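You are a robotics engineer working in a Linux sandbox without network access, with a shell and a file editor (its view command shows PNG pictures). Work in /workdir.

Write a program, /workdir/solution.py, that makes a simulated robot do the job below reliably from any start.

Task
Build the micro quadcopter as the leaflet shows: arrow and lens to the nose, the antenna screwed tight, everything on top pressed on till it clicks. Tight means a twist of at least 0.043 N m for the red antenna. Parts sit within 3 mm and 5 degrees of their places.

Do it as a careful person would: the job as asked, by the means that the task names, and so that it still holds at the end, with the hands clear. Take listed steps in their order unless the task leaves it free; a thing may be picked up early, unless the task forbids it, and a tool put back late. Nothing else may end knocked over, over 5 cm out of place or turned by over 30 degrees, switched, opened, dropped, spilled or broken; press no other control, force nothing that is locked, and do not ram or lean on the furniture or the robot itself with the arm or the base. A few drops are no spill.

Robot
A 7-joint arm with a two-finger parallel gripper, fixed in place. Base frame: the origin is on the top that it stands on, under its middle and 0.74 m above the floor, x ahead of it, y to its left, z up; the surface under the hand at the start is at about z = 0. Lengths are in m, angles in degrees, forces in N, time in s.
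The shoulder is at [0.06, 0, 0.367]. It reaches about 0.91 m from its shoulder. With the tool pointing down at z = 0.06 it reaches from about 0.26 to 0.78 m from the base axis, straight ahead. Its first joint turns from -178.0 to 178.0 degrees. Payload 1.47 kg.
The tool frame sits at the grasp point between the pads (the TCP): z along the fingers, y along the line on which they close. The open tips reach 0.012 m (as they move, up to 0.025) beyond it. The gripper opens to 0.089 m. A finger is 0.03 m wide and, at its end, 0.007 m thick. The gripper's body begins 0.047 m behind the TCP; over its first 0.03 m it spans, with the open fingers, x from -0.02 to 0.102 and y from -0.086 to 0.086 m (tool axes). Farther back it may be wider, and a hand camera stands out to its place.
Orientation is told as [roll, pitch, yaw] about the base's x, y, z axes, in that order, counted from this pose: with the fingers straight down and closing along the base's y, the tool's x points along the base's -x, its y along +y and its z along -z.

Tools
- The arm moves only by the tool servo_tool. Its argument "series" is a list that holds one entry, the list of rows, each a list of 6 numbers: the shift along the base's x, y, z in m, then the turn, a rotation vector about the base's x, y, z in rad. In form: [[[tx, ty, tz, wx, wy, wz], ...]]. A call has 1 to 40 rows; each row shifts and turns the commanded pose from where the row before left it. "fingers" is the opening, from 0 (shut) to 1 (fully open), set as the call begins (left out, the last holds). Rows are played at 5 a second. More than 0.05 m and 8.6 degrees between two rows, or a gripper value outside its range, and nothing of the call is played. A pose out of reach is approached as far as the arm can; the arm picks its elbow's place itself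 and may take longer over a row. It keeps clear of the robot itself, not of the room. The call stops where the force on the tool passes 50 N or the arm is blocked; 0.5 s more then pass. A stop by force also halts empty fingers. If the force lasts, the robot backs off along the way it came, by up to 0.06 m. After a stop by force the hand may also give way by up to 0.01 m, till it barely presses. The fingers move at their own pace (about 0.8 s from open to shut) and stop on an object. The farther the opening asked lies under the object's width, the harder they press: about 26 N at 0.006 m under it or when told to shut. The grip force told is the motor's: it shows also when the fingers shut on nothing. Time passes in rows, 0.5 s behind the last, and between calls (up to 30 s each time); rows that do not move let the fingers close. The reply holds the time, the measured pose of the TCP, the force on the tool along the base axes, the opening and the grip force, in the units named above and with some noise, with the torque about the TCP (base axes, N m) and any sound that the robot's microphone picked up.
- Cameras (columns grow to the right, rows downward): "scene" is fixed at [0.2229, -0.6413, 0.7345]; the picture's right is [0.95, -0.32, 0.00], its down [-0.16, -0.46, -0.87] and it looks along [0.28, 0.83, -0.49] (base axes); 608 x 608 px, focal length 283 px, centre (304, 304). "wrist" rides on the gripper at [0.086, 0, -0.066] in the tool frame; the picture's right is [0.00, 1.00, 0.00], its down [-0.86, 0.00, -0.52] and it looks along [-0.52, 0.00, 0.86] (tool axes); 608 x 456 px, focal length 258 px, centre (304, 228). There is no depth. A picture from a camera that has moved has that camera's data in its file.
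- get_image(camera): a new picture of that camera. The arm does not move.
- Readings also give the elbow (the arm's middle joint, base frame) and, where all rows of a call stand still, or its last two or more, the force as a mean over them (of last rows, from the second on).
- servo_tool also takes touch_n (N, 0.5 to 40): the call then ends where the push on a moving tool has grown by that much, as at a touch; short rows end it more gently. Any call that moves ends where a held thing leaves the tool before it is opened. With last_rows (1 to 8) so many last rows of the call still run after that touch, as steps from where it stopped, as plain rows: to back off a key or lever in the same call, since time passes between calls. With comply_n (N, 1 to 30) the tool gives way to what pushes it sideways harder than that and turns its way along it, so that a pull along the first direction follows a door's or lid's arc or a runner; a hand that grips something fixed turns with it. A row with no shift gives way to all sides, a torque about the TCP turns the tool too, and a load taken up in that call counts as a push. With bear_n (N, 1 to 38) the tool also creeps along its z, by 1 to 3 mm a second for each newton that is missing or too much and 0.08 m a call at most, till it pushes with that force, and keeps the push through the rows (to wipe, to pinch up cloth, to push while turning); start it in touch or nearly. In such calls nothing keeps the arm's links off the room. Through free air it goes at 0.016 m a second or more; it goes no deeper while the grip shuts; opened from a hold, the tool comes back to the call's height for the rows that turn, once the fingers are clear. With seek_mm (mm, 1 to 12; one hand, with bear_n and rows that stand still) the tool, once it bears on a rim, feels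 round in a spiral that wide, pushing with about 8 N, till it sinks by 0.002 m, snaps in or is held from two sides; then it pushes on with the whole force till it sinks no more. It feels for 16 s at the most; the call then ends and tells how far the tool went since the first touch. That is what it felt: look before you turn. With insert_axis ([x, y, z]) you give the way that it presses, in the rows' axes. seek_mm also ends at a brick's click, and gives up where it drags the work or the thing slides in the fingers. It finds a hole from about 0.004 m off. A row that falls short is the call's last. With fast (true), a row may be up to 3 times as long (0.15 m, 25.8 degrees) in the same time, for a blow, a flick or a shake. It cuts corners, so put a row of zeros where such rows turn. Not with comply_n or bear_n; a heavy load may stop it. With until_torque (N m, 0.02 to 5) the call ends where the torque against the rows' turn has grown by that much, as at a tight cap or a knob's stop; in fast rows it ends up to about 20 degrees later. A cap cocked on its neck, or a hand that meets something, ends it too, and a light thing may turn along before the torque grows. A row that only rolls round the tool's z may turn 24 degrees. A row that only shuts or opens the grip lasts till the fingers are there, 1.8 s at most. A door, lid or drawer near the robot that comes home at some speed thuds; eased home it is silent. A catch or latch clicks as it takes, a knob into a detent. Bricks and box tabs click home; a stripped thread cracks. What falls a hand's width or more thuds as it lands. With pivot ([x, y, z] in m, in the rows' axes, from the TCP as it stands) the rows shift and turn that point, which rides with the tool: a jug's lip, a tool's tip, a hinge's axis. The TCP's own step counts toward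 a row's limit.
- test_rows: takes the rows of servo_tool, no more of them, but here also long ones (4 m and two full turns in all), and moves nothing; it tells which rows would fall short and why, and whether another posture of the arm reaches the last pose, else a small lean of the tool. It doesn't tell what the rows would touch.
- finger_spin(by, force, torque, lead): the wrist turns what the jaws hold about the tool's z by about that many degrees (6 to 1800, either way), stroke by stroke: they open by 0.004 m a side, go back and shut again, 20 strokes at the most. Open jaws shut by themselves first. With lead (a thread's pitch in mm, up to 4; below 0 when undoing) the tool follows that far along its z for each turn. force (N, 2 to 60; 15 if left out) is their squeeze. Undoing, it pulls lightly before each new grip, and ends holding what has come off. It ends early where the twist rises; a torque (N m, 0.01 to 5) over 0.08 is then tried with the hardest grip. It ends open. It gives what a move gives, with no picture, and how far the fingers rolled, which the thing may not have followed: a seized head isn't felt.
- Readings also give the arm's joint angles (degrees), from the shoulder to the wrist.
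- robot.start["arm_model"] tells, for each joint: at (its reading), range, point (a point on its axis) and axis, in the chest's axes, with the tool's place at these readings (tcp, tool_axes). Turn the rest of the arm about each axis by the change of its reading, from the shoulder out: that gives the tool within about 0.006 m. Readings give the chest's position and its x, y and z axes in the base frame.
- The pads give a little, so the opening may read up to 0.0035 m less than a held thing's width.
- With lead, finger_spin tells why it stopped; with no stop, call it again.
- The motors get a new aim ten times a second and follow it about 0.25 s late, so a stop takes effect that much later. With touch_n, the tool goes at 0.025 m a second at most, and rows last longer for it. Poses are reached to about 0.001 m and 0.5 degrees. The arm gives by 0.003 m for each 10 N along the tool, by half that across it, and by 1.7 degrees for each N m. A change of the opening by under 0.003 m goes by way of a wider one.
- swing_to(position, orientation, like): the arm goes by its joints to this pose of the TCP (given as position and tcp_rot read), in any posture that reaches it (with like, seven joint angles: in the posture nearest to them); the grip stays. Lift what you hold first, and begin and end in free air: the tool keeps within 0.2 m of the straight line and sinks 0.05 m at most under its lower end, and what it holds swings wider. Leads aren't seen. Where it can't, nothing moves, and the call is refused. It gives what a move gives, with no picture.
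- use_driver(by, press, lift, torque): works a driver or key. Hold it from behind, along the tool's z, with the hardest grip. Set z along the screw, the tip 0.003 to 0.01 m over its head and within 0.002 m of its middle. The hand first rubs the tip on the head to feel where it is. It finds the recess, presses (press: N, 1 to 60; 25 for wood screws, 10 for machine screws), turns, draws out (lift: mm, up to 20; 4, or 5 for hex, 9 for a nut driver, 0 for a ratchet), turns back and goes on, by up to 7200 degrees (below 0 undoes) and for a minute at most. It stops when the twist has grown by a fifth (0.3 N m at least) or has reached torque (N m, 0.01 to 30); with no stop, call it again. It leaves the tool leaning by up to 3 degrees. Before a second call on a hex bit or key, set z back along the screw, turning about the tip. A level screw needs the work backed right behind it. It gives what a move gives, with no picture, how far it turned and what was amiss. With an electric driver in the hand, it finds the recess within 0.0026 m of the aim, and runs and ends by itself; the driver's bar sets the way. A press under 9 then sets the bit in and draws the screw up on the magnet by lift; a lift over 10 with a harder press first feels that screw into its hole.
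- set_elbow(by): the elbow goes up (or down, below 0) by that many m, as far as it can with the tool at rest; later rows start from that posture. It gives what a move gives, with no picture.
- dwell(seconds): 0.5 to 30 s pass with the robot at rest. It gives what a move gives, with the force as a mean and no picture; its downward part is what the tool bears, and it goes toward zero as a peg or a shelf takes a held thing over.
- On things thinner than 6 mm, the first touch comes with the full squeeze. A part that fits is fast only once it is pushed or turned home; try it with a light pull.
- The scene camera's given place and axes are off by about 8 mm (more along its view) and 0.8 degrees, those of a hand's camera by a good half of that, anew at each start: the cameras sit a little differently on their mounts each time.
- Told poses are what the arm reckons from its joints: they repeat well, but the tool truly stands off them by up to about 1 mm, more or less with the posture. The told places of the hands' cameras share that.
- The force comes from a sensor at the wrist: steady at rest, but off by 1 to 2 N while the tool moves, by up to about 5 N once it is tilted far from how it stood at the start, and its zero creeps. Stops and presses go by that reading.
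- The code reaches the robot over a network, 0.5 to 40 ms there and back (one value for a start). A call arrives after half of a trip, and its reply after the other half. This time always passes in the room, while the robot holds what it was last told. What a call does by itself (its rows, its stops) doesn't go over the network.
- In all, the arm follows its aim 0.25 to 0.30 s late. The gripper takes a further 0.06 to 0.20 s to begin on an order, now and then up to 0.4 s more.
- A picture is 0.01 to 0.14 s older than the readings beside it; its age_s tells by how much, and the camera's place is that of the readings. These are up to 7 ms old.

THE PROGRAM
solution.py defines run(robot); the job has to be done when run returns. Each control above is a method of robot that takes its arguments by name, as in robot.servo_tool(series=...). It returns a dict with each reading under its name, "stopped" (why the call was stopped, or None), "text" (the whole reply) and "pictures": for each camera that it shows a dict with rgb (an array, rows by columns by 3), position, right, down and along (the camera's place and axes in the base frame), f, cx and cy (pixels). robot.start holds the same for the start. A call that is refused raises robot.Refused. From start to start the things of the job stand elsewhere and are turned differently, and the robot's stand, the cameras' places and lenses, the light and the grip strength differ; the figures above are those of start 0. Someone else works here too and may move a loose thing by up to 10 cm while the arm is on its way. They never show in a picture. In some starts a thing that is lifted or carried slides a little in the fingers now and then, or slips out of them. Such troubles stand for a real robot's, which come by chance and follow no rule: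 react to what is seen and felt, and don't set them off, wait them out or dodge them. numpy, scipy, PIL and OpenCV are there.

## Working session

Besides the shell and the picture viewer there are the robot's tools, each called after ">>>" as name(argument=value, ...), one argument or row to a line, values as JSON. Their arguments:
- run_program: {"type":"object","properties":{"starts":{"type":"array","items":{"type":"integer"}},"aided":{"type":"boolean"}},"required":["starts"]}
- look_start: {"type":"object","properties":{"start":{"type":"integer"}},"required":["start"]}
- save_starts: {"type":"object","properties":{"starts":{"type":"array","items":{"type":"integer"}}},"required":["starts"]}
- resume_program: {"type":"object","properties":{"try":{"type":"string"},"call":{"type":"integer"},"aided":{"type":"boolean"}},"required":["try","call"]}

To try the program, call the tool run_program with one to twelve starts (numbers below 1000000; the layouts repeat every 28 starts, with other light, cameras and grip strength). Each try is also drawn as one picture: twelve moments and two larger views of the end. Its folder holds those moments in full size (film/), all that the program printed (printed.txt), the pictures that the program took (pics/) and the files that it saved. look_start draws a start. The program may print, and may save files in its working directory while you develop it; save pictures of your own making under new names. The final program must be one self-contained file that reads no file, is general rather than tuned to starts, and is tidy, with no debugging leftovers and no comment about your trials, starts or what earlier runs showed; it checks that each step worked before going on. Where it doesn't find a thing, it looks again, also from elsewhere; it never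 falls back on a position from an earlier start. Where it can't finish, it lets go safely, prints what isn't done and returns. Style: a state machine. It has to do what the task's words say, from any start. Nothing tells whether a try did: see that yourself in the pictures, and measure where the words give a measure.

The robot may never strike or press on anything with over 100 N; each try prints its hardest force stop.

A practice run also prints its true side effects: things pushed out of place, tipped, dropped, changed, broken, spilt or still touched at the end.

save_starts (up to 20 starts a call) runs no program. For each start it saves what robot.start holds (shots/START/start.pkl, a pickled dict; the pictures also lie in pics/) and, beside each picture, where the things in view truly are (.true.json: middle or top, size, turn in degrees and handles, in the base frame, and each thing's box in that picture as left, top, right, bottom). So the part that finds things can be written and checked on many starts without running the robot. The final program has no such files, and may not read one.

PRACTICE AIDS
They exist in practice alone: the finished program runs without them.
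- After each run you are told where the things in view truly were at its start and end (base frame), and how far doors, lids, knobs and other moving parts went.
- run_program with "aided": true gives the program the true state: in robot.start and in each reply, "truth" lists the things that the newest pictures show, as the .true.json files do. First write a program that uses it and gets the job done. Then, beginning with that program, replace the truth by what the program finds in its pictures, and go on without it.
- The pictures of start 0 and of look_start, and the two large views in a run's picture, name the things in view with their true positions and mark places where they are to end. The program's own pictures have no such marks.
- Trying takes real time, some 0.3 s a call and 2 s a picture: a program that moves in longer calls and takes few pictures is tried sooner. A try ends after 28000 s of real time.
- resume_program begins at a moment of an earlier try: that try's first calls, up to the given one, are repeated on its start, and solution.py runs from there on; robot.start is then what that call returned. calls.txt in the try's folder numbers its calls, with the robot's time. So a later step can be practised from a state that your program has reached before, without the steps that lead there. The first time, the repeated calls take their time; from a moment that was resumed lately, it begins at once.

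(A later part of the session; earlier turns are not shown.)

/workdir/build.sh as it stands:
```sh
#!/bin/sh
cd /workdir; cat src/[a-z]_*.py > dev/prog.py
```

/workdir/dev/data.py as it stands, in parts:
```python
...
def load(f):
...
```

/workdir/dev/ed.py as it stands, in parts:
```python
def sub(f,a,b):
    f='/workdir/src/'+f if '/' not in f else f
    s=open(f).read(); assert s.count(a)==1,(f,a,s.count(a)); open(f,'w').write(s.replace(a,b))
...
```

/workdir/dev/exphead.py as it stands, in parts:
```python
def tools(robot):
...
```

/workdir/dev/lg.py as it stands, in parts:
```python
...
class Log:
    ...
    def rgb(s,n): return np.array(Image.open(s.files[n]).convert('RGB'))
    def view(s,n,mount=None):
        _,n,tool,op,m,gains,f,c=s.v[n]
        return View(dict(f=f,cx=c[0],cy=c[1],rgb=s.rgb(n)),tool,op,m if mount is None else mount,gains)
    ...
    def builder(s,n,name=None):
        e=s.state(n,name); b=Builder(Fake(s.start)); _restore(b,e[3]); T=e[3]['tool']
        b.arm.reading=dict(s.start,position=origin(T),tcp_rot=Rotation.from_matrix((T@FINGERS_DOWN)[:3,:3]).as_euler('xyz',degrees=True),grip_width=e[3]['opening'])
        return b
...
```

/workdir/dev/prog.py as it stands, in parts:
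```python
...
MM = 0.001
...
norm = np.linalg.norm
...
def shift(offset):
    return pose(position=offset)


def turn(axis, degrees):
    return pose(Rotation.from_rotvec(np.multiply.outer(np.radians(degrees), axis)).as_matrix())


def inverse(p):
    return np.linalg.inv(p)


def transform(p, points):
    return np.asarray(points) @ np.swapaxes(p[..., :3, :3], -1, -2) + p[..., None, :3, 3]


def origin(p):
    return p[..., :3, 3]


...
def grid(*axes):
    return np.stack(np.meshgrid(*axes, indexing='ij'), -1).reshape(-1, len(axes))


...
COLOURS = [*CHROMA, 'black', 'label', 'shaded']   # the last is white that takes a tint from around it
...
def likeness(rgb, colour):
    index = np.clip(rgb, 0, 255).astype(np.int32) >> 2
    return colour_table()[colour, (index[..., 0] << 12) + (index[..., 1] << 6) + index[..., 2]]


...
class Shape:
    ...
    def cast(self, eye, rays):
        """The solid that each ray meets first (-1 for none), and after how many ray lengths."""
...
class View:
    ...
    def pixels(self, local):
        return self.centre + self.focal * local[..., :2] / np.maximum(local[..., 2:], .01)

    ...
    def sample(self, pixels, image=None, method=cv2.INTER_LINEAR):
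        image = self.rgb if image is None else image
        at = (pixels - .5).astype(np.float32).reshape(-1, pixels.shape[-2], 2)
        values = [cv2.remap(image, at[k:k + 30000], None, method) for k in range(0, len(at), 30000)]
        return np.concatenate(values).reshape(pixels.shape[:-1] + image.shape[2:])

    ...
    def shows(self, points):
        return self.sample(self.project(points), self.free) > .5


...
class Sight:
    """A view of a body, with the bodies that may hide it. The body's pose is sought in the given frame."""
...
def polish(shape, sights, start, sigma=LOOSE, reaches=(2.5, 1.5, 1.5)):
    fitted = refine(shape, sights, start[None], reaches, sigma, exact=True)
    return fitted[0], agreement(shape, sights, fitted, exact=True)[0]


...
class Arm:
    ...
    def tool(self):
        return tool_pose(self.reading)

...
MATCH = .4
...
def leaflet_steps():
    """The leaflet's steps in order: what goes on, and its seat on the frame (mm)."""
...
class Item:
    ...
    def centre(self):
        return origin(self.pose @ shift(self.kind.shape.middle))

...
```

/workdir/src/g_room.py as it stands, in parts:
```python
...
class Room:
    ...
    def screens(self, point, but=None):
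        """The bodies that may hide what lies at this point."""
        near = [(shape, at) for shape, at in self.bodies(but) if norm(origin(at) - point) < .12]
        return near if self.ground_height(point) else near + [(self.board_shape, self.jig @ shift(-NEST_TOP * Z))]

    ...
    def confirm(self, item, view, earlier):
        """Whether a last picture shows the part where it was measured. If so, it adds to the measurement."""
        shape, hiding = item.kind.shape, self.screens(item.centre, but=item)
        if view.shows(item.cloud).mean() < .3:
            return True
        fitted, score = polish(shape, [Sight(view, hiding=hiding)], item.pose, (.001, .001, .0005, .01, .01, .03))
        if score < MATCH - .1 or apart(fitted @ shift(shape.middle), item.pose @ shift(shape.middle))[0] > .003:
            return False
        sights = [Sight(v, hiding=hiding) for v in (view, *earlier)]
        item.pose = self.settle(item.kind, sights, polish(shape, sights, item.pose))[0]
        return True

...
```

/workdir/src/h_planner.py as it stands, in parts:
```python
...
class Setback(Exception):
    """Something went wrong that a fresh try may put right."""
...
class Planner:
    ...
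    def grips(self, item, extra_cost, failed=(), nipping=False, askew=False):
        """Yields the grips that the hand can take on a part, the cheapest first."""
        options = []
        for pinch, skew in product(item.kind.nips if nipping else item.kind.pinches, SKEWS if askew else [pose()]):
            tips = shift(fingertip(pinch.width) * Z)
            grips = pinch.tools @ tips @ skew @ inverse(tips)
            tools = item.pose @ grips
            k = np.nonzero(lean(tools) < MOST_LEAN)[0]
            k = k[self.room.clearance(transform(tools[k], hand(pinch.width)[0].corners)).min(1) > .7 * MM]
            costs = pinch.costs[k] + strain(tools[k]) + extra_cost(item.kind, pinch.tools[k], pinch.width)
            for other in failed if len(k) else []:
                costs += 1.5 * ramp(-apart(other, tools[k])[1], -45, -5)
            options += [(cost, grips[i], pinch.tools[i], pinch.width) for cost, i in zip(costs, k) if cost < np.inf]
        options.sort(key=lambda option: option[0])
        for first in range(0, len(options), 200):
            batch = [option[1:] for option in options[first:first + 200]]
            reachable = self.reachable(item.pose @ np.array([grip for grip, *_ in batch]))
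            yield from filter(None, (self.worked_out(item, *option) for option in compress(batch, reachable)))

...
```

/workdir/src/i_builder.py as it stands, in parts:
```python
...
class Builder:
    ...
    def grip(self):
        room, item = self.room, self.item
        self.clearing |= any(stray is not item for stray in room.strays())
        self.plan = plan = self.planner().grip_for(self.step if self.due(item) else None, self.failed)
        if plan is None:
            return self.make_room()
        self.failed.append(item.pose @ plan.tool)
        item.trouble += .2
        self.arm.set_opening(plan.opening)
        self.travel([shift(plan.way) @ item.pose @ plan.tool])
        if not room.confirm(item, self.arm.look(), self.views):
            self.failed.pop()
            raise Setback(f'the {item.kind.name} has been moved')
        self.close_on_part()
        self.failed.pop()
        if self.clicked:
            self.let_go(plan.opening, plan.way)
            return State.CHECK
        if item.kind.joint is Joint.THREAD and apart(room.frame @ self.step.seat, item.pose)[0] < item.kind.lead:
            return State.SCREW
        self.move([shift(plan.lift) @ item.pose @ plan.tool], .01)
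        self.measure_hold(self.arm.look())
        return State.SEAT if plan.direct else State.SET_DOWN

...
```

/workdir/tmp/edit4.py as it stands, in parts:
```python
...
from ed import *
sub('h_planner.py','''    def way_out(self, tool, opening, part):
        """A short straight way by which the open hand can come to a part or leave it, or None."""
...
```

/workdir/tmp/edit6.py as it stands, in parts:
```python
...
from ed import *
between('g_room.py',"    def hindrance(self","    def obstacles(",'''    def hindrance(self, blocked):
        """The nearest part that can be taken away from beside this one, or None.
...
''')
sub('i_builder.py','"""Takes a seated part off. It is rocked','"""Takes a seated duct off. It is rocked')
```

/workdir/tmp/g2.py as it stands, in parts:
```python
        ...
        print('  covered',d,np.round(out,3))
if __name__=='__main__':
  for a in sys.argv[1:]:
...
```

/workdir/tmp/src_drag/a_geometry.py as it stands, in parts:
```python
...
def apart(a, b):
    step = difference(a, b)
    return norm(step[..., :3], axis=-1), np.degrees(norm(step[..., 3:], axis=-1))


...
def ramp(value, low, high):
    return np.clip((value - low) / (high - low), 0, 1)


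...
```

View /workdir/tmp/m.png

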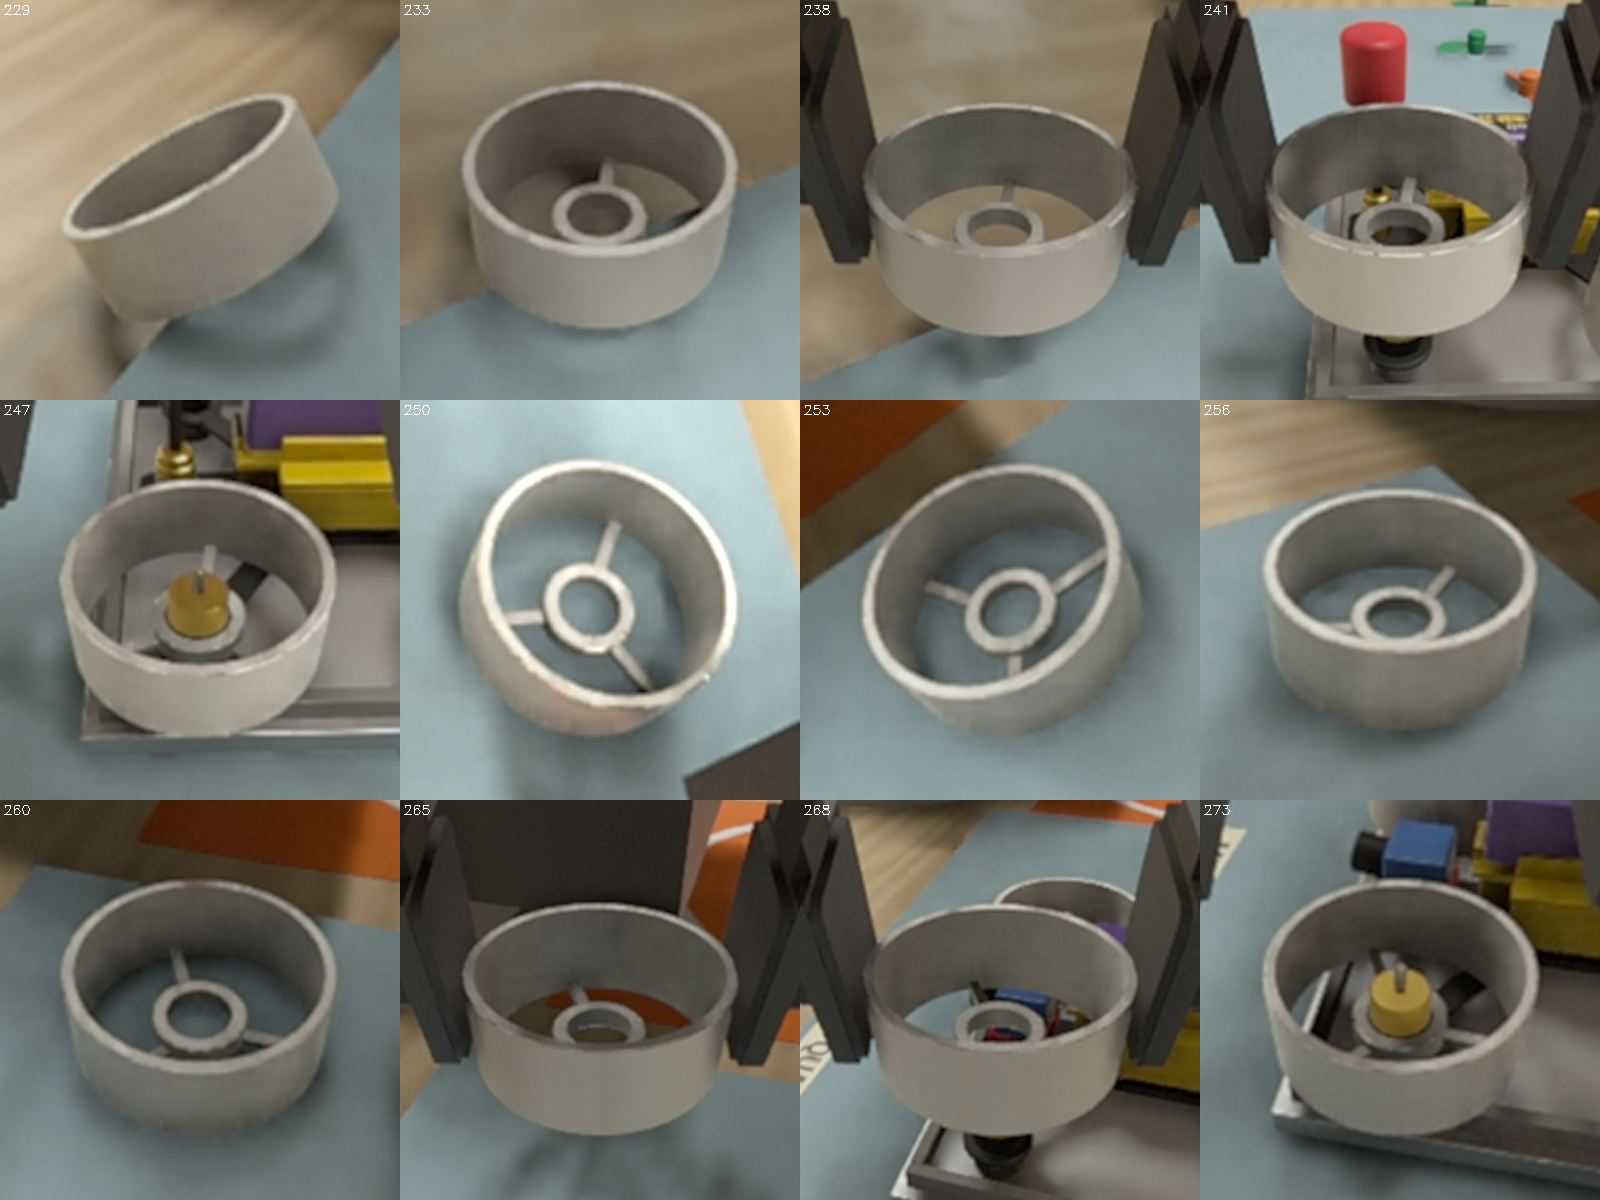

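```bash
cd /workdir && ls runs/035_start89 && cat dev/trace.py && head -5 runs/035_start89/calls.txt
```

```text
calls.txt
film
film.png
log.pkl
pics
printed.txt
solution.py
trace.txt


# ---- development trace
import pickle, time, traceback
RESUME = None
MOST_TRIES = 12
class _Proxy:
    def __init__(s, robot, out, n=0):
        s._r, s._out, s.n, s.start, s.Refused, s.clock = robot, out, n, robot.start, robot.Refused, 0
    def __getattr__(s, name):
        f = getattr(s._r, name)
        def call(**kw):
            s.n += 1
            try:
                r = f(**kw)
            except s._r.Refused as e:
                s._out(f'  #{s.n} {name} REFUSED {e}'); raise
            s.clock = r.get('clock', s.clock)
            if name == 'test_rows':
                if r.get('would fall short'): s._out(f"  #{s.n} test_rows {str(r.get('would fall short'))[:200]}")
            elif name == 'get_image':
                s._out(f'  #{s.n} image' + (f" HEARD {r['heard']}" if r.get('heard') else ''))
            else:
                rows = len(kw['series'][0]) if 'series' in kw else ''
                opts = {k: (round(v, 3) if isinstance(v, float) else v) for k, v in kw.items() if k not in ('series', 'position', 'orientation', 'like')}
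                s._out(f"  #{s.n} t={s.clock} {name} {rows} {opts} p={r['position']} rot={r['tcp_rot']} F={r['force']} w={r['grip_width']} g={r['finger_force']} j={[round(a) for a in r['joint angles']]}"
                       + (f" STOP {r['stopped']}" if r.get('stopped') else '') + (f" HEARD {r['heard']}" if r.get('heard') else ''))
            return r
        return call
def _fmt(p):
    return f"({p[0,3]*1e3:.1f},{p[1,3]*1e3:.1f},{p[2,3]*1e3:.1f}) tilt {angle_between(p[:3,2],Z):.1f} yaw {np.degrees(np.arctan2(p[1,0],p[0,0])):.1f}"
def _snap(b):
    r = b.room; it = lambda i: (i.kind.name, i.pose.copy(), i.score, i.near, i.trouble)
    return dict(mount=b.arm.mount, told=b.arm.told_mount, gains=b.arm.gains, tool=b.arm.tool, opening=b.arm.opening, hold=b.hold, failed=list(b.failed), tries=b.tries, surveys=b.surveys,
                plan=b.plan and dict(b.plan.__dict__), snaps=(b.snaps, b.arm.snaps, list(b.arm.pops), b.tight, b.lost_catches), joints=b.arm.reading['joint angles'], steps=[leaflet_steps().index(s) for s in b.steps],
                room=r and dict(frame=r.frame, jig=r.jig, leaflet=r.leaflet, built=[it(i) for i in r.built], loose=[it(i) for i in r.loose], dismissed=[it(i) for i in r.dismissed]),
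                item=r.loose.index(b.item) if r and b.item in r.loose else None)
def _restore(b, s):
    ALL = leaflet_steps(); kinds = {st.kind.name: st.kind for st in ALL}; it = lambda t: Item(kinds[t[0]], *t[1:])
    b.arm.mount, b.arm.told_mount, b.arm.gains = s['mount'], s['told'], s['gains']
    b.hold, b.failed, b.tries, b.surveys = s['hold'], s['failed'], s['tries'], s['surveys']
    if 'snaps' in s:
        b.snaps, b.arm.snaps, b.arm.pops, b.tight, b.lost_catches = s['snaps']; b.steps = [ALL[i] for i in s['steps']]
    b.plan = s['plan'] and Grip(**{'held': s['plan']['tool'], 'lift': s['plan']['way'], **s['plan']})
    if s['room']:
        q = s['room']; b.room = r = Room(q['frame']); r.jig, r.leaflet = q['jig'], q['leaflet']
        if isinstance(q['built'], int):
            r.built = [Item(st.kind, r.frame @ st.seat) for st in ALL[:q['built']]]; b.steps = ALL[q['built']:]
            b.snaps = b.arm.snaps = sum(i.kind.joint is Joint.CATCH for i in r.built)
        else:
            r.built = [it(t) for t in q['built']]
        r.loose, r.dismissed = [it(t) for t in q['loose']], [it(t) for t in q['dismissed']]
        b.item = None if s['item'] is None else r.loose[s['item']]
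def run(robot):
    tf, lf = open('trace.txt', 'w'), open('log.pkl', 'wb')
    def out(s): tf.write(s + '\n'); tf.flush()
    def log(*a): pickle.dump(a, lf); lf.flush()
    px = _Proxy(robot, out, RESUME[1] if RESUME else 0)
    if RESUME:
        px.start = {**RESUME[3], **{k: v for k, v in robot.start.items() if k not in ('pictures', 'arm_model')}}
        px.start['pictures'] = RESUME[3]['pictures']
    start0 = RESUME[3] if RESUME else {k: ({c: {a: b for a, b in p.items() if a != 'rgb'} for c, p in v.items()} if k == 'pictures' else v) for k, v in robot.start.items()}
    log('start', start0)
    if RESUME:
        now, px.start = px.start, start0
    b = Builder(px)
    if RESUME:
        b.arm.reading = now; b.arm.aim = b.arm.tool; _restore(b, RESUME[2])
    def wrap(cls, name, before=None, after=None):
        f = getattr(cls, name)
        def g(*a, **k):
            t = time.process_time()
            if before: before(*a, **k)
            try:
                r = f(*a, **k)
            except Setback as e:
                out(f'  !! {name}: {e}'); raise
            if after: after(r, time.process_time() - t, *a, **k)
            return r
        setattr(cls, name, g)
    for st in State:
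        n = st.name.lower()
        def before(s, n=n):
            out(f"== {n} #{px.n} t={px.clock} tries={s.tries} built={len(s.room.built) if s.room else 0} " + (f'{s.item.kind.name} {_fmt(s.item.pose)} score {s.item.score:.2f}' if s.item else ''))
            log('state', n, px.n, _snap(s))
        wrap(Builder, n, before)
    wrap(Builder, 'straighten', before=lambda s: out(f"  !! straighten {s.arm.reading['joint angles']} vs {s.arm.kinematics.solve(s.arm.tool[None])[0][0].round()}"))
    wrap(Builder, 'press', after=lambda r, t, s, seat, most: out(f'  pressed clicked={s.clicked} height {s.height_over(seat)*1e3:.1f}'))
    wrap(Arm, 'look', after=lambda v, t, s: log('view', px.n, v.tool, v.opening, v.mount, s.gains, v.focal, v.centre))
    seen = []
    def discovered(r, t, s, v):
        new = [i for i in s.room.loose if i not in seen]; seen.extend(new)
        if new or t > .1: out(f'  discover {t:.1f}s missing {len(s.steps) - len(s.room.loose)} frame {_fmt(s.room.frame)}' + ''.join(f'\n     {i.kind.name} {_fmt(i.pose)} {i.score:.2f}' for i in new))
    wrap(Builder, 'discover', after=discovered)
    wrap(Room, 'follow_frame', after=lambda r, t, s, v: out(f'  follow_frame {t:.1f}s {_fmt(s.frame)}'))
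    wrap(Builder, 'measure_hold', after=lambda r, t, s, v: (out(f'  hold moved {r[0]*1e3:.2f} turned {r[1]:.1f} score {agreement(s.item.kind.shape,[Sight(v,in_hand=True,frame=v.tool)],s.hold[None],True)[0]:.2f} part {_fmt(s.arm.tool@s.hold)}'), log('hold', px.n, s.item.kind.name, s.hold)))
    wrap(Builder, 'measure_frame', after=lambda r, t, s, v: out(f'  frame {_fmt(s.room.frame)}'))
    wrap(Planner, 'grip_for', after=lambda r, t, s, *a: out(f'  grip_for {t:.1f}s ' + (f'direct={r.direct} w={r.width*1e3:.1f} open={r.opening*1e3:.1f} lean={lean(s.handled.pose@r.tool):.0f} slant={lean(r.tool):.0f} heading={heading(s.handled.pose@r.tool):.0f} at={(origin(r.tool)*1e3).round(1)}' if r else 'None')))
    wrap(Room, 'confirm', after=lambda r, t, s, item, *a: out(f'  confirm {r} {_fmt(item.pose)}'))
    def seat_fit(r, t, s, item, views, clicked):
        sights = [Sight(view, hiding=s.bodies(but=item)) for view in views]
        fitted, score = polish(item.kind.shape, sights, item.pose, (.0005, .0005, .003, .02, .02, .05), (4, 3, 2, 1.5))
        out(f'  on_seat {r} clicked={clicked} score {score:.2f} off {_fmt(inverse(item.pose)@fitted)}')
    wrap(Room, 'on_seat', after=seat_fit)
    try:
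        if RESUME:
            first = State[RESUME[0].upper()]
            state = first
            while state is not State.FINISH and b.tries <= MOST_TRIES:
                try:
                    state = getattr(b, state.name.lower())()
                except (Setback, b.robot.Refused) as trouble:
                    print(f'{state.name}: {trouble}')
                    state = b.recover(trouble)
                if len(RESUME) > 4 and len(b.room.built) >= RESUME[4]: break
            b.finish()
        else:
            b.run()
    except Exception:
        out(traceback.format_exc()); raise
    finally:
        print(f'clock {px.clock} calls {px.n} cpu {time.process_time():.0f} rss {__import__("resource").getrusage(0).ru_maxrss//1024}')
1 1.2 s servo_tool
2 4.2 s swing_to
3 4.3 s get_image
4 4.3 s get_image
5 5.0 s test_rows
```

```bash
cd /workdir && export OMP_NUM_THREADS=1 OPENBLAS_NUM_THREADS=1 && cat > tmp/m3.py <<'E'
import sys; sys.path.insert(0,'/workdir/dev')
from lg import *
TRUE={85:[(475,322,-1),(375,238,1),(375,322,0),(475,238,120)],86:[(376,322,1),(376,238,114),(276,322,-120),(276,238,1)],
87:[(504,239,-15),(493,108,105),(434,168,-134),(564,179,105)],89:[(475,238,-4),(375,322,142),(475,322,120),(375,238,120)],
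90:[(525,238,121),(425,322,120),(525,322,125),(425,238,0)],91:[(525,188,-120),(525,272,-119),(425,271,-120),(425,187,124)],
92:[(398,-62,81),(528,-73,75),(458,-3,-165),(469,-133,-165)],95:[(475,188,-2),(575,188,120),(475,272,0),(575,272,0)],
96:[(475,321,116),(475,237,120),(375,238,1),(375,322,-120)],97:[(525,188,120),(425,187,1),(425,271,120),(525,272,-119)],
98:[(525,321,1),(425,321,-120),(525,237,0),(425,237,0)],99:[(525,188,0),(525,272,5),(425,272,121),(425,188,1)]}
def w(a): return (a+60)%120-60
def zt(a,b):
    r=inverse(a)@b; return w(np.degrees(np.arctan2(r[1,0]-r[0,1],r[0,0]+r[1,1])))
cases=[]
for s,tr in TRUE.items():
    L=Log(f'035_start{s}')
    for k,e in enumerate(L.states):
        if e[1]!='check': continue
        B=L.builder(e[2],'check')
        if not B.item.kind.rim: continue
        t=min(tr,key=lambda t:norm(np.array(t[:2])*MM-B.item.centre[:2]))
        g=[x for x in L.states[:k] if x[1]=='grip'][-1]; i=[x for x in L.states[:k] if x[1]=='inspect'][-1]
        G=L.builder(g[2],'grip')
        holds=[x for x in L.e if x[0]=='hold' and g[2]<x[1]<=e[2]]
        true_end=shift(origin(B.item.pose))@turn(Z,t[2])
        true_hold=inverse(e[3]['tool']@shift([0,0,0]))
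        # believed end pose = B.item.pose (tool@hold at let go)
        err=zt(B.item.pose,true_end)
        h0=inverse(B.plan.tool)
        seq=[zt(holds[-1][3],h0)]+[zt(holds[-1][3],h[3]) for h in holds]
        print(s,t,'end err %.1f'%err,'| errors of planned, measured holds:',np.round(err-np.array(seq),1))
        vs=[n for n in L.v if i[2]<n<=g[2]]; c=min(n for n in L.v if n>g[2]); after=min(n for n in L.v if n>e[2])
        S=L.builder([x for x in L.states[:k] if x[1]=='seat' and x[2]>g[2]][0][2],'seat')
        cases.append(dict(s=s,t=t,err=err,lying=S.item.pose,plan_err=err-seq[0],views=[L.view(n) for n in vs+[c]],screens=[],
            hand=[(L.view(h[1]),h[3],err-q) for h,q in zip(holds,seq[1:])],after=(L.view(after),B.item.pose)))
for c in cases:
    for v in c['views']+[h[0] for h in c['hand']]+[c['after'][0]]: v.rgb=v.rgb.astype(np.float16)
pickle.dump(cases,open('tmp/ducts.pkl','wb'))
E
python tmp/m3.py; ls -la tmp/ducts.pkl; df -h . | tail -1
```

```text
85 (375, 238, 1) end err 0.9 | errors of planned, measured holds: [-1.4  1.1  0.9]
85 (375, 322, 0) end err -0.2 | errors of planned, measured holds: [-0.5 -0.3 -0.2]
85 (475, 238, 120) end err -0.2 | errors of planned, measured holds: [-0.2 -0.5 -0.2]
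85 (475, 322, -1) end err -1.5 | errors of planned, measured holds: [-0.5 -0.8 -1.5]
86 (276, 238, 1) end err 1.3 | errors of planned, measured holds: [0.  0.5 1.3]
86 (276, 322, -120) end err -0.1 | errors of planned, measured holds: [-0.4 -0.9 -0.1]
86 (376, 238, 114) end err -6.0 | errors of planned, measured holds: [ 0.4 -3.1 -6. ]
86 (376, 322, 1) end err 1.1 | errors of planned, measured holds: [-0.6  0.4  1.1]
87 (504, 239, -15) end err 0.3 | errors of planned, measured holds: [0.6 0.5 0.3]
87 (564, 179, 105) end err 0.1 | errors of planned, measured holds: [-0.2 -0.2  0.1]
87 (434, 168, -134) end err 1.2 | errors of planned, measured holds: [-0.   0.4  1.2]
87 (493, 108, 105) end err 0.4 | errors of planned, measured holds: [0.8 0.  0.4]
89 (375, 238, 120) end err -0.1 | errors of planned, measured holds: [-0.7 -0.4 -0.1]
89 (375, 322, 142) end err 21.8 | errors of planned, measured holds: [23.9 21.8 21.8]
89 (475, 238, -4) end err -4.1 | errors of planned, measured holds: [ 0.3  0.4 -4.1]
89 (475, 322, 120) end err -0.1 | errors of planned, measured holds: [-1.5 -0.1 -0.1]
90 (425, 238, 0) end err -0.2 | errors of planned, measured holds: [ 0.2 -0.1 -0.2]
90 (425, 322, 120) end err -0.5 | errors of planned, measured holds: [-0.7  0.1 -0.5]
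90 (525, 238, 121) end err 1.0 | errors of planned, measured holds: [0.1 0.6 1. ]
90 (525, 322, 125) end err 4.7 | errors of planned, measured holds: [ 6.3 10.   4.7]
91 (425, 187, 124) end err 4.2 | errors of planned, measured holds: [4.4 5.1 4.2]
91 (425, 271, -120) end err 0.3 | errors of planned, measured holds: [-0.3 -0.5  0.3]
91 (525, 188, -120) end err 0.3 | errors of planned, measured holds: [-0.2 -0.   0.3]
91 (525, 272, -119) end err 1.2 | errors of planned, measured holds: [6.4 6.5 1.2]
92 (398, -62, 81) end err 5.7 | errors of planned, measured holds: [6.6 4.8 5.7]
92 (458, -3, -165) end err -0.0 | errors of planned, measured holds: [ 1.7  0.6 -0.3 -0. ]
92 (469, -133, -165) end err -0.1 | errors of planned, measured holds: [ 0.3  0.1 -0.1]
92 (528, -73, 75) end err 0.0 | errors of planned, measured holds: [-0.4 -0.9  0. ]
95 (475, 188, -2) end err -2.2 | errors of planned, measured holds: [-0.3 -1.2 -2.2]
95 (475, 272, 0) end err -0.3 | errors of planned, measured holds: [-0.5 -0.3 -0.3]
95 (575, 188, 120) end err 0.1 | errors of planned, measured holds: [-4.6 -4.5  0.1]
95 (575, 272, 0) end err 0.3 | errors of planned, measured holds: [0.  0.  0.3]
96 (375, 238, 1) end err 0.8 | errors of planned, measured holds: [-0.2  0.2  0.8]
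96 (375, 322, -120) end err 0.1 | errors of planned, measured holds: [-0.   0.1  0.1]
96 (475, 237, 120) end err 0.1 | errors of planned, measured holds: [-0.5 -1.3  0.1]
96 (475, 321, 116) end err -4.1 | errors of planned, measured holds: [-0.1 -1.6 -4.1]
97 (425, 187, 1) end err 1.1 | errors of planned, measured holds: [0.6 0.8 1.1]
97 (425, 271, 120) end err 0.1 | errors of planned, measured holds: [-0.4  0.8  0.1]
97 (525, 188, 120) end err -0.1 | errors of planned, measured holds: [-0.7 -0.5 -0.1]
97 (525, 272, -119) end err 1.2 | errors of planned, measured holds: [0.3 0.7 1.2]
98 (425, 237, 0) end err -0.2 | errors of planned, measured holds: [-0.8 -0.5 -0.2]
98 (425, 321, -120) end err -0.0 | errors of planned, measured holds: [-0.8 -0.7 -0. ]
98 (525, 237, 0) end err -0.1 | errors of planned, measured holds: [-0.3  0.1 -0.1]
98 (525, 321, 1) end err 1.1 | errors of planned, measured holds: [-0.4  0.9  1.1]
99 (425, 188, 1) end err 0.7 | errors of planned, measured holds: [-1.4  0.7  0.7]
99 (425, 272, 121) end err 0.6 | errors of planned, measured holds: [0.5 0.2 0.6]
99 (525, 188, 0) end err -0.2 | errors of planned, measured holds: [-0.5  0.5 -0.2]
99 (525, 272, 5) end err 4.5 | errors of planned, measured holds: [6.3 6.6 4.5]
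-rw-r--r-- 1 agent agent 622372056 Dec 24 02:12 tmp/ducts.pkl
/dev/vda        252G  5.6G   76G   7% /
```

```bash
cd /workdir && export OMP_NUM_THREADS=1 OPENBLAS_NUM_THREADS=1 && cat > tmp/m4a.py <<'E'
import sys; sys.path.insert(0,'/workdir/dev')
from lg import *
# keep only small crops so that the set is light
cases=pickle.load(open('tmp/ducts.pkl','rb'))
for c in cases:
    for v in c['views']+[h[0] for h in c['hand']]+[c['after'][0]]:
        v.rgb=np.clip(v.rgb.astype(np.float32),0,255).round().astype(np.uint8); v.__dict__.pop('free',None)
pickle.dump(cases,open('tmp/ducts.pkl','wb'))
E
python tmp/m4a.py; cat > tmp/m4.py <<'E'
import sys; sys.path.insert(0,'/workdir/dev')
from lg import *
import copy
cases=pickle.load(open('tmp/ducts.pkl','rb'))
kind=[s.kind for s in leaflet_steps() if s.kind.rim][0]; shape=kind.shape
def fl(v):
    v=copy.copy(v); v.rgb=v.rgb.astype(np.float32); return v
TURNS=np.arange(360)
def profile(sight,at,side=2.8,sat=12,inner=.7):
    view=sight.view; local=inverse(sight.camera)@at; eye=origin(inverse(local))
    marks=grid([-side,-inner,0,inner,side],np.linspace(12.5,26,10),[1.2])*MM
    pts=transform(turn(Z,TURNS),marks)
    rgb=view.sample(view.pixels(transform(local,pts))).reshape(360,5,10,3)
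    top=pts.reshape(360,5,10,3)[:,2].reshape(-1,3)+np.sign(eye[2])*1.4*MM*Z
    seen=(shape.cast(eye,top-eye)[1]>.999)&sight.seen(transform(local,top)[None],True)[0]
    seen=seen.reshape(360,10)
    mid=rgb[:,1:4].mean(1)
    contrast=np.minimum(norm(rgb[:,0]-mid,axis=-1),norm(rgb[:,4]-mid,axis=-1))-norm(rgb[:,1]-rgb[:,3],axis=-1)/2
    contrast=np.maximum(contrast,0)
    return (contrast/(contrast+sat)*likeness(mid,COLOURS.index('shaded'))*seen).sum(1), seen.sum(1)
def estimate(sights,at,sigma=None,**k):
    tot=sum(profile(s,at,**k)[0] for s in sights).reshape(3,120).sum(0)
    tot=np.convolve(np.r_[tot[-4:],tot,tot[:4]],[1,3,5,7,8,7,5,3,1],'valid')/40
    a=(np.arange(120)+60)%120-60
    w=tot*(np.exp(-.5*(a/sigma)**2) if sigma else 1)
    if sigma: w=np.where(abs(a)<=sigma,tot,0)
    return a[w.argmax()],tot[w.argmax()]
if __name__=='__main__':
  out=[]
  for c in cases:
    e0=estimate([Sight(fl(v)) for v in c['views']],c['lying'])
    hs=[]
    for v,h,err in c['hand'][:1]+c['hand'][-1:]:
        e=estimate([Sight(fl(v),in_hand=True,frame=v.tool)],h); hs.append((e[0]-err,e[1]))
    e2=estimate([Sight(fl(c['after'][0]))],c['after'][1])
    print(c['s'],c['t'],'lying %d (%.1f) plan_err %.1f'%(*e0,c['plan_err']),' hand:',' '.join('%.1f (%.1f)'%h for h in hs),' after %.1f (%.1f)'%(e2[0]-c['err'],e2[1]))
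E
time python tmp/m4.py
```

```text
85 (375, 238, 1) lying 0 (53.2) plan_err -1.4  hand: -0.1 (3.8) 55.1 (3.1)  after -2.9 (6.9)
85 (375, 322, 0) lying 0 (60.9) plan_err -0.5  hand: 0.3 (5.7) -0.8 (7.4)  after 0.2 (9.4)
85 (475, 238, 120) lying 0 (64.4) plan_err -0.2  hand: 0.5 (7.9) 0.2 (8.7)  after 0.2 (9.5)
85 (475, 322, -1) lying 0 (47.4) plan_err -0.5  hand: -0.2 (2.6) -53.5 (3.4)  after 49.5 (11.2)
86 (276, 238, 1) lying 0 (58.1) plan_err 0.0  hand: -0.5 (6.9) -1.3 (11.5)  after -0.3 (10.2)
86 (276, 322, -120) lying 0 (61.5) plan_err -0.4  hand: -4.1 (9.5) 0.1 (10.9)  after 1.1 (9.4)
86 (376, 238, 114) lying 0 (47.2) plan_err 0.4  hand: -27.9 (2.3) -49.0 (1.9)  after 3.0 (8.7)
86 (376, 322, 1) lying -1 (36.6) plan_err -0.6  hand: 1.6 (4.9) -45.1 (4.1)  after -50.1 (8.6)
87 (504, 239, -15) lying 0 (40.5) plan_err 0.6  hand: 0.5 (8.9) -0.3 (9.2)  after -0.3 (14.2)
87 (564, 179, 105) lying 0 (67.0) plan_err -0.2  hand: 1.2 (9.3) 0.9 (11.1)  after 3.9 (8.5)
87 (434, 168, -134) lying 0 (54.5) plan_err -0.0  hand: -0.4 (7.9) 1.8 (8.2)  after 0.8 (11.6)
87 (493, 108, 105) lying 0 (70.2) plan_err 0.8  hand: -2.0 (5.5) -1.4 (8.1)  after -0.4 (8.8)
89 (375, 238, 120) lying 0 (63.1) plan_err -0.7  hand: -0.6 (9.3) -1.9 (8.2)  after 2.1 (11.1)
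89 (375, 322, 142) lying 24 (31.1) plan_err 23.9  hand: 0.2 (3.4) 0.2 (5.0)  after 0.2 (6.1)
89 (475, 238, -4) lying 0 (42.1) plan_err 0.3  hand: -1.4 (4.3) 63.1 (3.8)  after 37.1 (5.2)
89 (475, 322, 120) lying 0 (44.4) plan_err -1.5  hand: -0.9 (6.7) -0.9 (9.8)  after 0.1 (6.8)
90 (425, 238, 0) lying 0 (67.4) plan_err 0.2  hand: 0.1 (8.0) 0.2 (8.1)  after 0.2 (8.7)
90 (425, 322, 120) lying -1 (51.9) plan_err -0.7  hand: -3.1 (6.5) -1.5 (8.9)  after 1.5 (8.3)
90 (525, 238, 121) lying 0 (59.0) plan_err 0.1  hand: -0.6 (3.7) -1.0 (4.9)  after -2.0 (7.0)
90 (525, 322, 125) lying 1 (36.6) plan_err 6.3  hand: -8.0 (5.6) -0.7 (5.4)  after -62.7 (4.5)
91 (425, 187, 124) lying 0 (66.6) plan_err 4.4  hand: -6.1 (10.8) -0.2 (11.4)  after -0.2 (12.2)
91 (425, 271, -120) lying 0 (57.9) plan_err -0.3  hand: 0.5 (7.9) -3.3 (10.3)  after 1.7 (10.7)
91 (525, 188, -120) lying 0 (68.7) plan_err -0.2  hand: 0.0 (7.1) 1.7 (5.5)  after -17.3 (9.9)
91 (525, 272, -119) lying 0 (52.5) plan_err 6.4  hand: -6.5 (5.0) -45.2 (5.7)  after 42.8 (12.3)
92 (398, -62, 81) lying 1 (55.5) plan_err 6.6  hand: 51.2 (2.6) -0.7 (3.6)  after -22.7 (8.0)
92 (458, -3, -165) lying 0 (63.9) plan_err 1.7  hand: -1.6 (9.8) 5.0 (6.2)  after 3.0 (6.8)
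92 (469, -133, -165) lying 0 (69.4) plan_err 0.3  hand: -1.1 (6.4) 0.1 (7.5)  after -0.9 (9.9)
92 (528, -73, 75) lying -1 (30.9) plan_err -0.4  hand: -3.1 (6.7) -1.0 (8.3)  after 4.0 (4.8)
95 (475, 188, -2) lying 0 (56.1) plan_err -0.3  hand: 49.2 (2.2) 1.2 (3.7)  after 0.2 (8.4)
95 (475, 272, 0) lying 0 (55.4) plan_err -0.5  hand: 0.3 (9.7) 0.3 (7.1)  after 1.3 (10.1)
95 (575, 188, 120) lying -1 (54.5) plan_err -4.6  hand: 3.5 (6.2) -0.1 (10.3)  after -0.1 (10.3)
95 (575, 272, 0) lying 0 (50.7) plan_err 0.0  hand: -0.0 (7.0) -1.3 (9.1)  after -1.3 (11.0)
96 (375, 238, 1) lying 0 (56.8) plan_err -0.2  hand: -0.2 (4.6) -22.8 (3.6)  after -1.8 (8.7)
96 (375, 322, -120) lying 0 (55.0) plan_err -0.0  hand: -0.1 (9.3) -0.1 (9.5)  after 1.9 (11.8)
96 (475, 237, 120) lying 0 (62.3) plan_err -0.5  hand: 57.3 (4.5) -0.1 (5.0)  after -1.1 (6.8)
96 (475, 321, 116) lying 0 (41.8) plan_err -0.1  hand: 42.6 (2.3) -0.9 (2.2)  after 49.1 (11.2)
97 (425, 187, 1) lying 0 (54.3) plan_err 0.6  hand: -39.8 (2.4) -1.1 (3.9)  after -1.1 (5.2)
97 (425, 271, 120) lying 0 (64.5) plan_err -0.4  hand: 2.2 (7.7) -0.1 (6.6)  after 0.9 (3.3)
97 (525, 188, 120) lying -1 (60.6) plan_err -0.7  hand: -0.5 (8.5) 3.1 (7.7)  after 2.1 (7.2)
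97 (525, 272, -119) lying 0 (48.1) plan_err 0.3  hand: -1.7 (2.8) -20.2 (4.2)  after 0.8 (9.3)
98 (425, 237, 0) lying 0 (54.8) plan_err -0.8  hand: 2.5 (6.1) -0.8 (6.6)  after -0.8 (10.2)
98 (425, 321, -120) lying 0 (70.0) plan_err -0.8  hand: 0.7 (5.2) 0.0 (4.7)  after 55.0 (5.2)
98 (525, 237, 0) lying 0 (58.9) plan_err -0.3  hand: -0.1 (8.4) -0.9 (8.9)  after 0.1 (13.0)
98 (525, 321, 1) lying 0 (45.4) plan_err -0.4  hand: 2.1 (5.5) -2.1 (9.0)  after -1.1 (12.8)
99 (425, 188, 1) lying -1 (33.9) plan_err -1.4  hand: -7.7 (3.2) -0.7 (5.9)  after -2.7 (8.2)
99 (425, 272, 121) lying 0 (62.0) plan_err 0.5  hand: -1.2 (11.1) 0.4 (9.1)  after 0.4 (8.9)
99 (525, 188, 0) lying 0 (49.3) plan_err -0.5  hand: 53.5 (2.2) -11.8 (3.3)  after -50.8 (6.3)
99 (525, 272, 5) lying 0 (66.7) plan_err 6.3  hand: -6.6 (9.0) 3.5 (6.0)  after 1.5 (8.2)
real	0m6.738s
user	0m5.269s
sys	0m1.463s
```

```bash
cd /workdir && export OMP_NUM_THREADS=1 OPENBLAS_NUM_THREADS=1 && cat dev/resume.py dev/ed.py && python - <<'E'
import sys; sys.path.insert(0,'dev')
from ed import *
sub('g_room.py','''        """Whether a last picture shows the part where it was measured. If so, it adds to the measurement."""
        shape, hiding = item.kind.shape, self.screens(item.centre, but=item)
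        if view.shows(item.cloud).mean() < .3:
            return True
        fitted, score = polish(shape, [Sight(view, hiding=hiding)], item.pose, (.001, .001, .0005, .01, .01, .03))
        if score < MATCH - .1 or apart(fitted @ shift(shape.middle), item.pose @ shift(shape.middle))[0] > .003:
            return False
        sights = [Sight(v, hiding=hiding) for v in (view, *earlier)]
        item.pose''','''        """Whether the part is where it was measured, as far as a last picture shows. That adds to the measurement."""
        shape, hiding = item.kind.shape, self.screens(item.centre, but=item)
        sights = [Sight(v, hiding) for v in (view, *earlier)]
        if sights[0].seen(transform(inverse(view.camera), item.cloud)[None], True).mean() < .4:
            return True
        fitted, score = polish(shape, sights[:1], item.pose, (.001, .001, .0005, .01, .01, .03))
        if score < MATCH - .1 or apart(fitted @ shift(shape.middle), item.pose @ shift(shape.middle))[0] > .003:
            return False
        item.pose''')
sub('i_builder.py','''            self.failed.pop()
            raise Setback(f'the {item.kind.name} has been moved')''','''            raise Setback(f'the {item.kind.name} has been moved')''')
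sub('h_planner.py','''                costs += 1.5 * ramp(-apart(other, tools[k])[1], -45, -5)''','''                away, turned = apart(other, tools[k])
                costs += 1.5 * ramp(turned, 45, 5) * (away < .03)''')
E
./build.sh; sed -n 1,95p src/a_geometry.py; cat src/e_arm.py
```

```text
# python dev/resume.py RUNGLOB:N[:until] ... [+extra.py]  -> solution.py that resumes whichever snapshot matches the start pose
import sys,base64,os; os.system('/workdir/build.sh'); sys.path.insert(0,'/workdir/dev')
from lg import *
R=[]; extra=''
for a in sys.argv[1:]:
    if a[0]=='+': extra=open(a[1:]).read(); continue
    name,n,*until=a.split(':'); L=Log(name); e=L.state(int(n))
    R.append((e[1],e[2],e[3],L.start,*map(int,until))); print('resume',L.dir,'call',e[2],e[1])
s=open('/workdir/dev/prog.py').read()+open('/workdir/dev/trace.py').read()
s+=f'''
import base64
_ALL = pickle.loads(base64.b64decode({base64.b64encode(pickle.dumps(R))!r}))
_run = run
def run(robot):
    global RESUME
    if 'position' not in robot.start: robot.start = robot.dwell(seconds=.5)
    RESUME = min(_ALL, key=lambda r: norm(origin(r[2]['tool']) - robot.start['position']))
    _run(robot)
'''+extra
open('/workdir/solution.py','w').write(s)
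def sub(f,a,b):
    f='/workdir/src/'+f if '/' not in f else f
    s=open(f).read(); assert s.count(a)==1,(f,a,s.count(a)); open(f,'w').write(s.replace(a,b))
def between(f,a,b,new):
    f='/workdir/src/'+f
    s=open(f).read(); i=s.index(a); j=s.index(b,i+1) if b else len(s); open(f,'w').write(s[:i]+new+s[j:])
"""Builds the micro quadcopter.

The wrist camera finds the frame and the parts by fitting solid models to its pictures. A planner
picks grips that clear the surroundings, and sets a part down to grip it anew where no single grip
takes it to its seat. A state machine takes the parts in the leaflet's order and checks every step.

Poses are 4x4 matrices. Lengths are in m and angles in degrees; only the models are drawn in mm.
"""
from contextlib import suppress
from dataclasses import dataclass, field, replace
from enum import Enum, auto
from functools import cached_property, lru_cache, partial
from itertools import chain, compress, islice, product

import cv2
import numpy as np
from scipy.spatial import ConvexHull, KDTree
from scipy.spatial.transform import Rotation

cv2.setNumThreads(1)


# ---------------------------------------------------------------------------------------- geometry

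MM = 0.001
X, Y, Z = np.eye(3)
norm = np.linalg.norm


def unit(v):
    v = np.asarray(v, float)
    return v / np.maximum(norm(v, axis=-1, keepdims=True), 1e-12)


def pose(rotation=np.eye(3), position=(0, 0, 0)):
    rotation, position = np.asarray(rotation), np.asarray(position)
    result = np.zeros(np.broadcast_shapes(rotation.shape[:-2], position.shape[:-1]) + (4, 4))
    result[..., :3, :3], result[..., :3, 3], result[..., 3, 3] = rotation, position, 1
    return result


def shift(offset):
    return pose(position=offset)


def turn(axis, degrees):
    return pose(Rotation.from_rotvec(np.multiply.outer(np.radians(degrees), axis)).as_matrix())


def inverse(p):
    return np.linalg.inv(p)


def transform(p, points):
    return np.asarray(points) @ np.swapaxes(p[..., :3, :3], -1, -2) + p[..., None, :3, 3]


def origin(p):
    return p[..., :3, 3]


def difference(a, b):
    """The shift and the rotation vector (rad) that take pose a to pose b."""
    spin = Rotation.from_matrix(b[..., :3, :3] @ np.swapaxes(a[..., :3, :3], -1, -2))
    return np.concatenate([origin(b) - origin(a), spin.as_rotvec()], axis=-1)


def advance(p, step):
    """Undoes difference()."""
    spin = Rotation.from_rotvec(step[..., 3:]).as_matrix()
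    return pose(spin @ p[..., :3, :3], origin(p) + step[..., :3])


def apart(a, b):
    step = difference(a, b)
    return norm(step[..., :3], axis=-1), np.degrees(norm(step[..., 3:], axis=-1))


def angle_between(a, b):
    return np.degrees(np.arccos(np.clip((unit(a) * unit(b)).sum(-1), -1, 1)))


def align(a, b):
    """The smallest rotation that takes direction a to direction b."""
    axis = np.cross(a, b)
    if norm(axis) < 1e-9:
        axis = np.cross(a, [0.6, 0.8, 0] if abs(a[2]) > 0.5 else Z)
    return turn(unit(axis), angle_between(a, b))


def directions(count):
    """Unit vectors spread evenly over the sphere."""
    k = np.arange(count)
    height = 1 - (2 * k + 1) / count
    ring, around = np.sqrt(1 - height ** 2), k * np.pi * (3 - np.sqrt(5))


# --------------------------------------------------------------------------------------------- arm

def tool_pose(reading):
    rotation = Rotation.from_euler('xyz', reading['tcp_rot'], degrees=True)
    return pose(rotation.as_matrix(), reading['position']) @ FINGERS_DOWN


def camera_pose(picture):
    rotation = Rotation.from_matrix(np.transpose([picture['right'], picture['down'], picture['along']]))
    return pose(rotation.as_matrix(), picture['position'])


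class Kinematics:
    """The arm's geometry, for many postures at once."""
    # The joint ranges that keep off the stops, and off the stretched elbow and wrist: at rest, and in passing.
    EASY = np.array([[-165, 165], [-100, 105], [-60, 60], [31, 170], [-130, 130], [7, 165], [-160, 160]])
    PASSING = np.array([[-170, 170], [-105, 110], [-60, 60], [28, 174], [-140, 140], [3, 170], [-172, 172]])

    def __init__(self, start):
        model, chest = start['arm_model'], pose(np.transpose(start['chest axes']), start['chest position'])
        self.joints, self.tool = np.array(model['at']), tool_pose(start)
        self.points, self.axes = transform(chest, model['point']), unit(model['axis'] @ chest[:3, :3].T)

    def forward(self, joints):
        """The tool's pose, and a point on each joint's axis with that axis."""
        moved, points, axes = pose(position=np.zeros((len(joints), 3))), [], []
        for point, axis, angles in zip(self.points, self.axes, (joints - self.joints).T):
            points.append(transform(moved, point[None])[:, 0])
            axes.append(moved[:, :3, :3] @ axis)
            moved = moved @ shift(point) @ turn(axis, angles) @ shift(-point)
        return moved @ self.tool, np.stack(points, 1), np.stack(axes, 1)

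    def solve(self, tools, limits=EASY):
        """Joint angles for each tool pose, with the elbow up, and whether they reach it within the limits."""
        wrists = origin(tools) - .2 * tools[:, :3, 2] - self.points[0]
        joints = np.tile([0., 10, 0, 100, 0, 70, 0], (len(tools), 1))
        joints[:, 0] = np.degrees(np.arctan2(wrists[:, 1], wrists[:, 0]))
        twist = inverse(self.forward(joints)[0]) @ tools
        joints[:, 6] = np.degrees(np.arctan2(twist[:, 1, 0] - twist[:, 0, 1], twist[:, 0, 0] + twist[:, 1, 1]))
        for _ in range(16):
            reached, points, axes = self.forward(joints)
            error = difference(reached, tools) * (1, 1, 1, .3, .3, .3)
            jacobian = np.concatenate([np.cross(axes, origin(reached)[:, None] - points), .3 * axes], -1)
            damped = np.swapaxes(jacobian, 1, 2) @ jacobian + 1e-4 * np.eye(6)
            step = np.degrees(jacobian @ np.linalg.solve(damped, error[..., None]))[..., 0]
            joints += step / np.maximum(abs(step).max(1, keepdims=True) / 25, 1)
        joints[:, 6] = (joints[:, 6] + 180) % 360 - 180
        inside = ((joints > limits[:, 0]) & (joints < limits[:, 1])).all(1)
        return joints, inside & (norm(error, axis=1) < MM)


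class Arm:
    """The robot's controls in terms of poses."""

    def __init__(self, robot):
        self.robot, self.reading, self.kinematics = robot, robot.start, Kinematics(robot.start)
        self.mount = self.told_mount = inverse(self.tool) @ camera_pose(robot.start['pictures']['wrist'])
        self.gains = 1
        self.aim = self.tool    # where the rows so far have led: the measured pose without its scatter
        self.snaps = 0          # how many catches were heard taking hold
        self.pops = []          # where the tool was each time that one was heard letting go

    @property
    def tool(self):
        return tool_pose(self.reading)

    @property
    def opening(self):
        return float(np.clip(self.reading['grip_width'], 0, FULL_OPENING))

    @property
    def force(self):
        return np.array(self.reading['force'])

    @property
    def contortion(self):
        """By how many degrees a joint has drifted from the posture that the plans reckon with."""
        return abs(self.reading['joint angles'] - self.kinematics.solve(self.tool[None])[0][0]).max()

    def listen(self, reply):
        sounds = str(reply.get('heard'))
        self.snaps += sounds.count('snap')
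        self.pops += [origin(self.tool)] * sounds.count('pop')
        return reply

    def look(self):
        picture = self.listen(self.robot.get_image(camera='wrist'))['pictures']['wrist']
        tool = pose((camera_pose(picture) @ inverse(self.told_mount))[:3, :3], origin(self.tool))
        return View(picture, tool, self.opening, self.mount, self.gains)

    def balance_white(self, frame):
        """Sets the gains that give the board around the frame its usual colour."""
        self.gains = 1
        view = self.look()
        points = transform(frame, grid(np.linspace(-.25, .25, 40), np.linspace(-.11, .11, 20), [-.008]))
        rgb = view.sample(view.project(points))[view.shows(points)] + 1
        self.gains = np.array([.85, 1, 1]) / np.median(rgb / rgb[:, 1:2], axis=0)

    @staticmethod
    def rows(poses, stride=.04):
        """The rows that lead through these poses."""
        steps = difference(poses[:-1], poses[1:])
        counts = np.maximum(norm(steps[:, :3], axis=1) / stride, np.degrees(norm(steps[:, 3:], axis=1)) / 8)
        counts = counts.astype(int) + 1
        return np.repeat(steps / counts[:, None], counts, axis=0)

    def objection(self, poses):
        """What the robot itself has against a way that begins at the tool and leads through these poses."""
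        rows = difference(np.array([self.aim, *poses[:-1]]), np.array(poses))
        return self.robot.test_rows(series=[rows.tolist()]).get('would fall short')

    def play(self, rows, **options):
        """Returns why the rows were stopped, or None."""
        for first in range(0, len(rows), 40):
            self.reading = self.robot.servo_tool(series=[rows[first:first + 40].tolist()], **options)
            if self.listen(self.reading)['stopped']:
                self.aim = self.tool
                return self.reading['stopped']
        return None

    def follow(self, poses, stride=.04, **options):
        """Moves freely through the poses. Returns why that was stopped, or None."""
        stopped = self.play(self.rows(np.array([self.aim, *poses]), stride), **options)
        if not stopped:
            off, turned = apart(poses[-1], self.tool)
            drift = difference(poses[-1], self.tool) * (.3 if off < .003 and turned < 2 else 1)
            self.aim = advance(poses[-1], drift)
        return stopped

    def urge(self, offset):
        """Shifts the aim by one short step, against something that may hold the tool back."""
        self.aim = shift(offset) @ self.aim
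        self.play(np.r_[offset, 0, 0, 0][None])

    def set_opening(self, opening):
        self.play(np.zeros((1, 6)), fingers=float(np.clip(opening / FULL_OPENING, 0, 1)))

    def raise_elbow(self):
        with suppress(self.robot.Refused):
            self.reading = self.listen(self.robot.set_elbow(by=.3))
            self.aim = self.tool

    def swing(self, tool):
        joints = self.kinematics.solve(tool[None])[0][0]
        angles = Rotation.from_matrix((tool @ FINGERS_DOWN)[:3, :3]).as_euler('xyz', degrees=True)
        self.reading = self.listen(self.robot.swing_to(position=origin(tool).tolist(), orientation=angles.tolist(),
                                                       like=joints.tolist()))
        self.aim = self.tool

    def spin(self, degrees, **options):
        """Returns why the turning was stopped, or None."""
        self.reading = self.listen(self.robot.finger_spin(by=degrees, **options))
        self.aim = self.tool
        return self.reading['stopped']
```

```bash
cd /workdir && export OMP_NUM_THREADS=1 OPENBLAS_NUM_THREADS=1 && grep "== inspect" runs/035_start95/trace.txt | sed -n 5,8p; python dev/resume.py 035_start98:374
```

```text
== inspect #145 t=171.7 tries=0 built=4 antenna (353.8,341.9,18.0) tilt 0.0 yaw 161.1 score 0.69
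== inspect #179 t=317.2 tries=0 built=5 duct (284.6,154.6,18.0) tilt 0.0 yaw 0.9 score 0.80
== inspect #211 t=369.0 tries=0 built=6 duct (274.8,320.0,18.0) tilt 0.0 yaw 71.3 score 0.79
== inspect #242 t=413.3 tries=0 built=7 duct (342.3,78.8,13.2) tilt 26.5 yaw -7.3 score 0.78
resume /workdir/runs/035_start98 call 374 inspect
```

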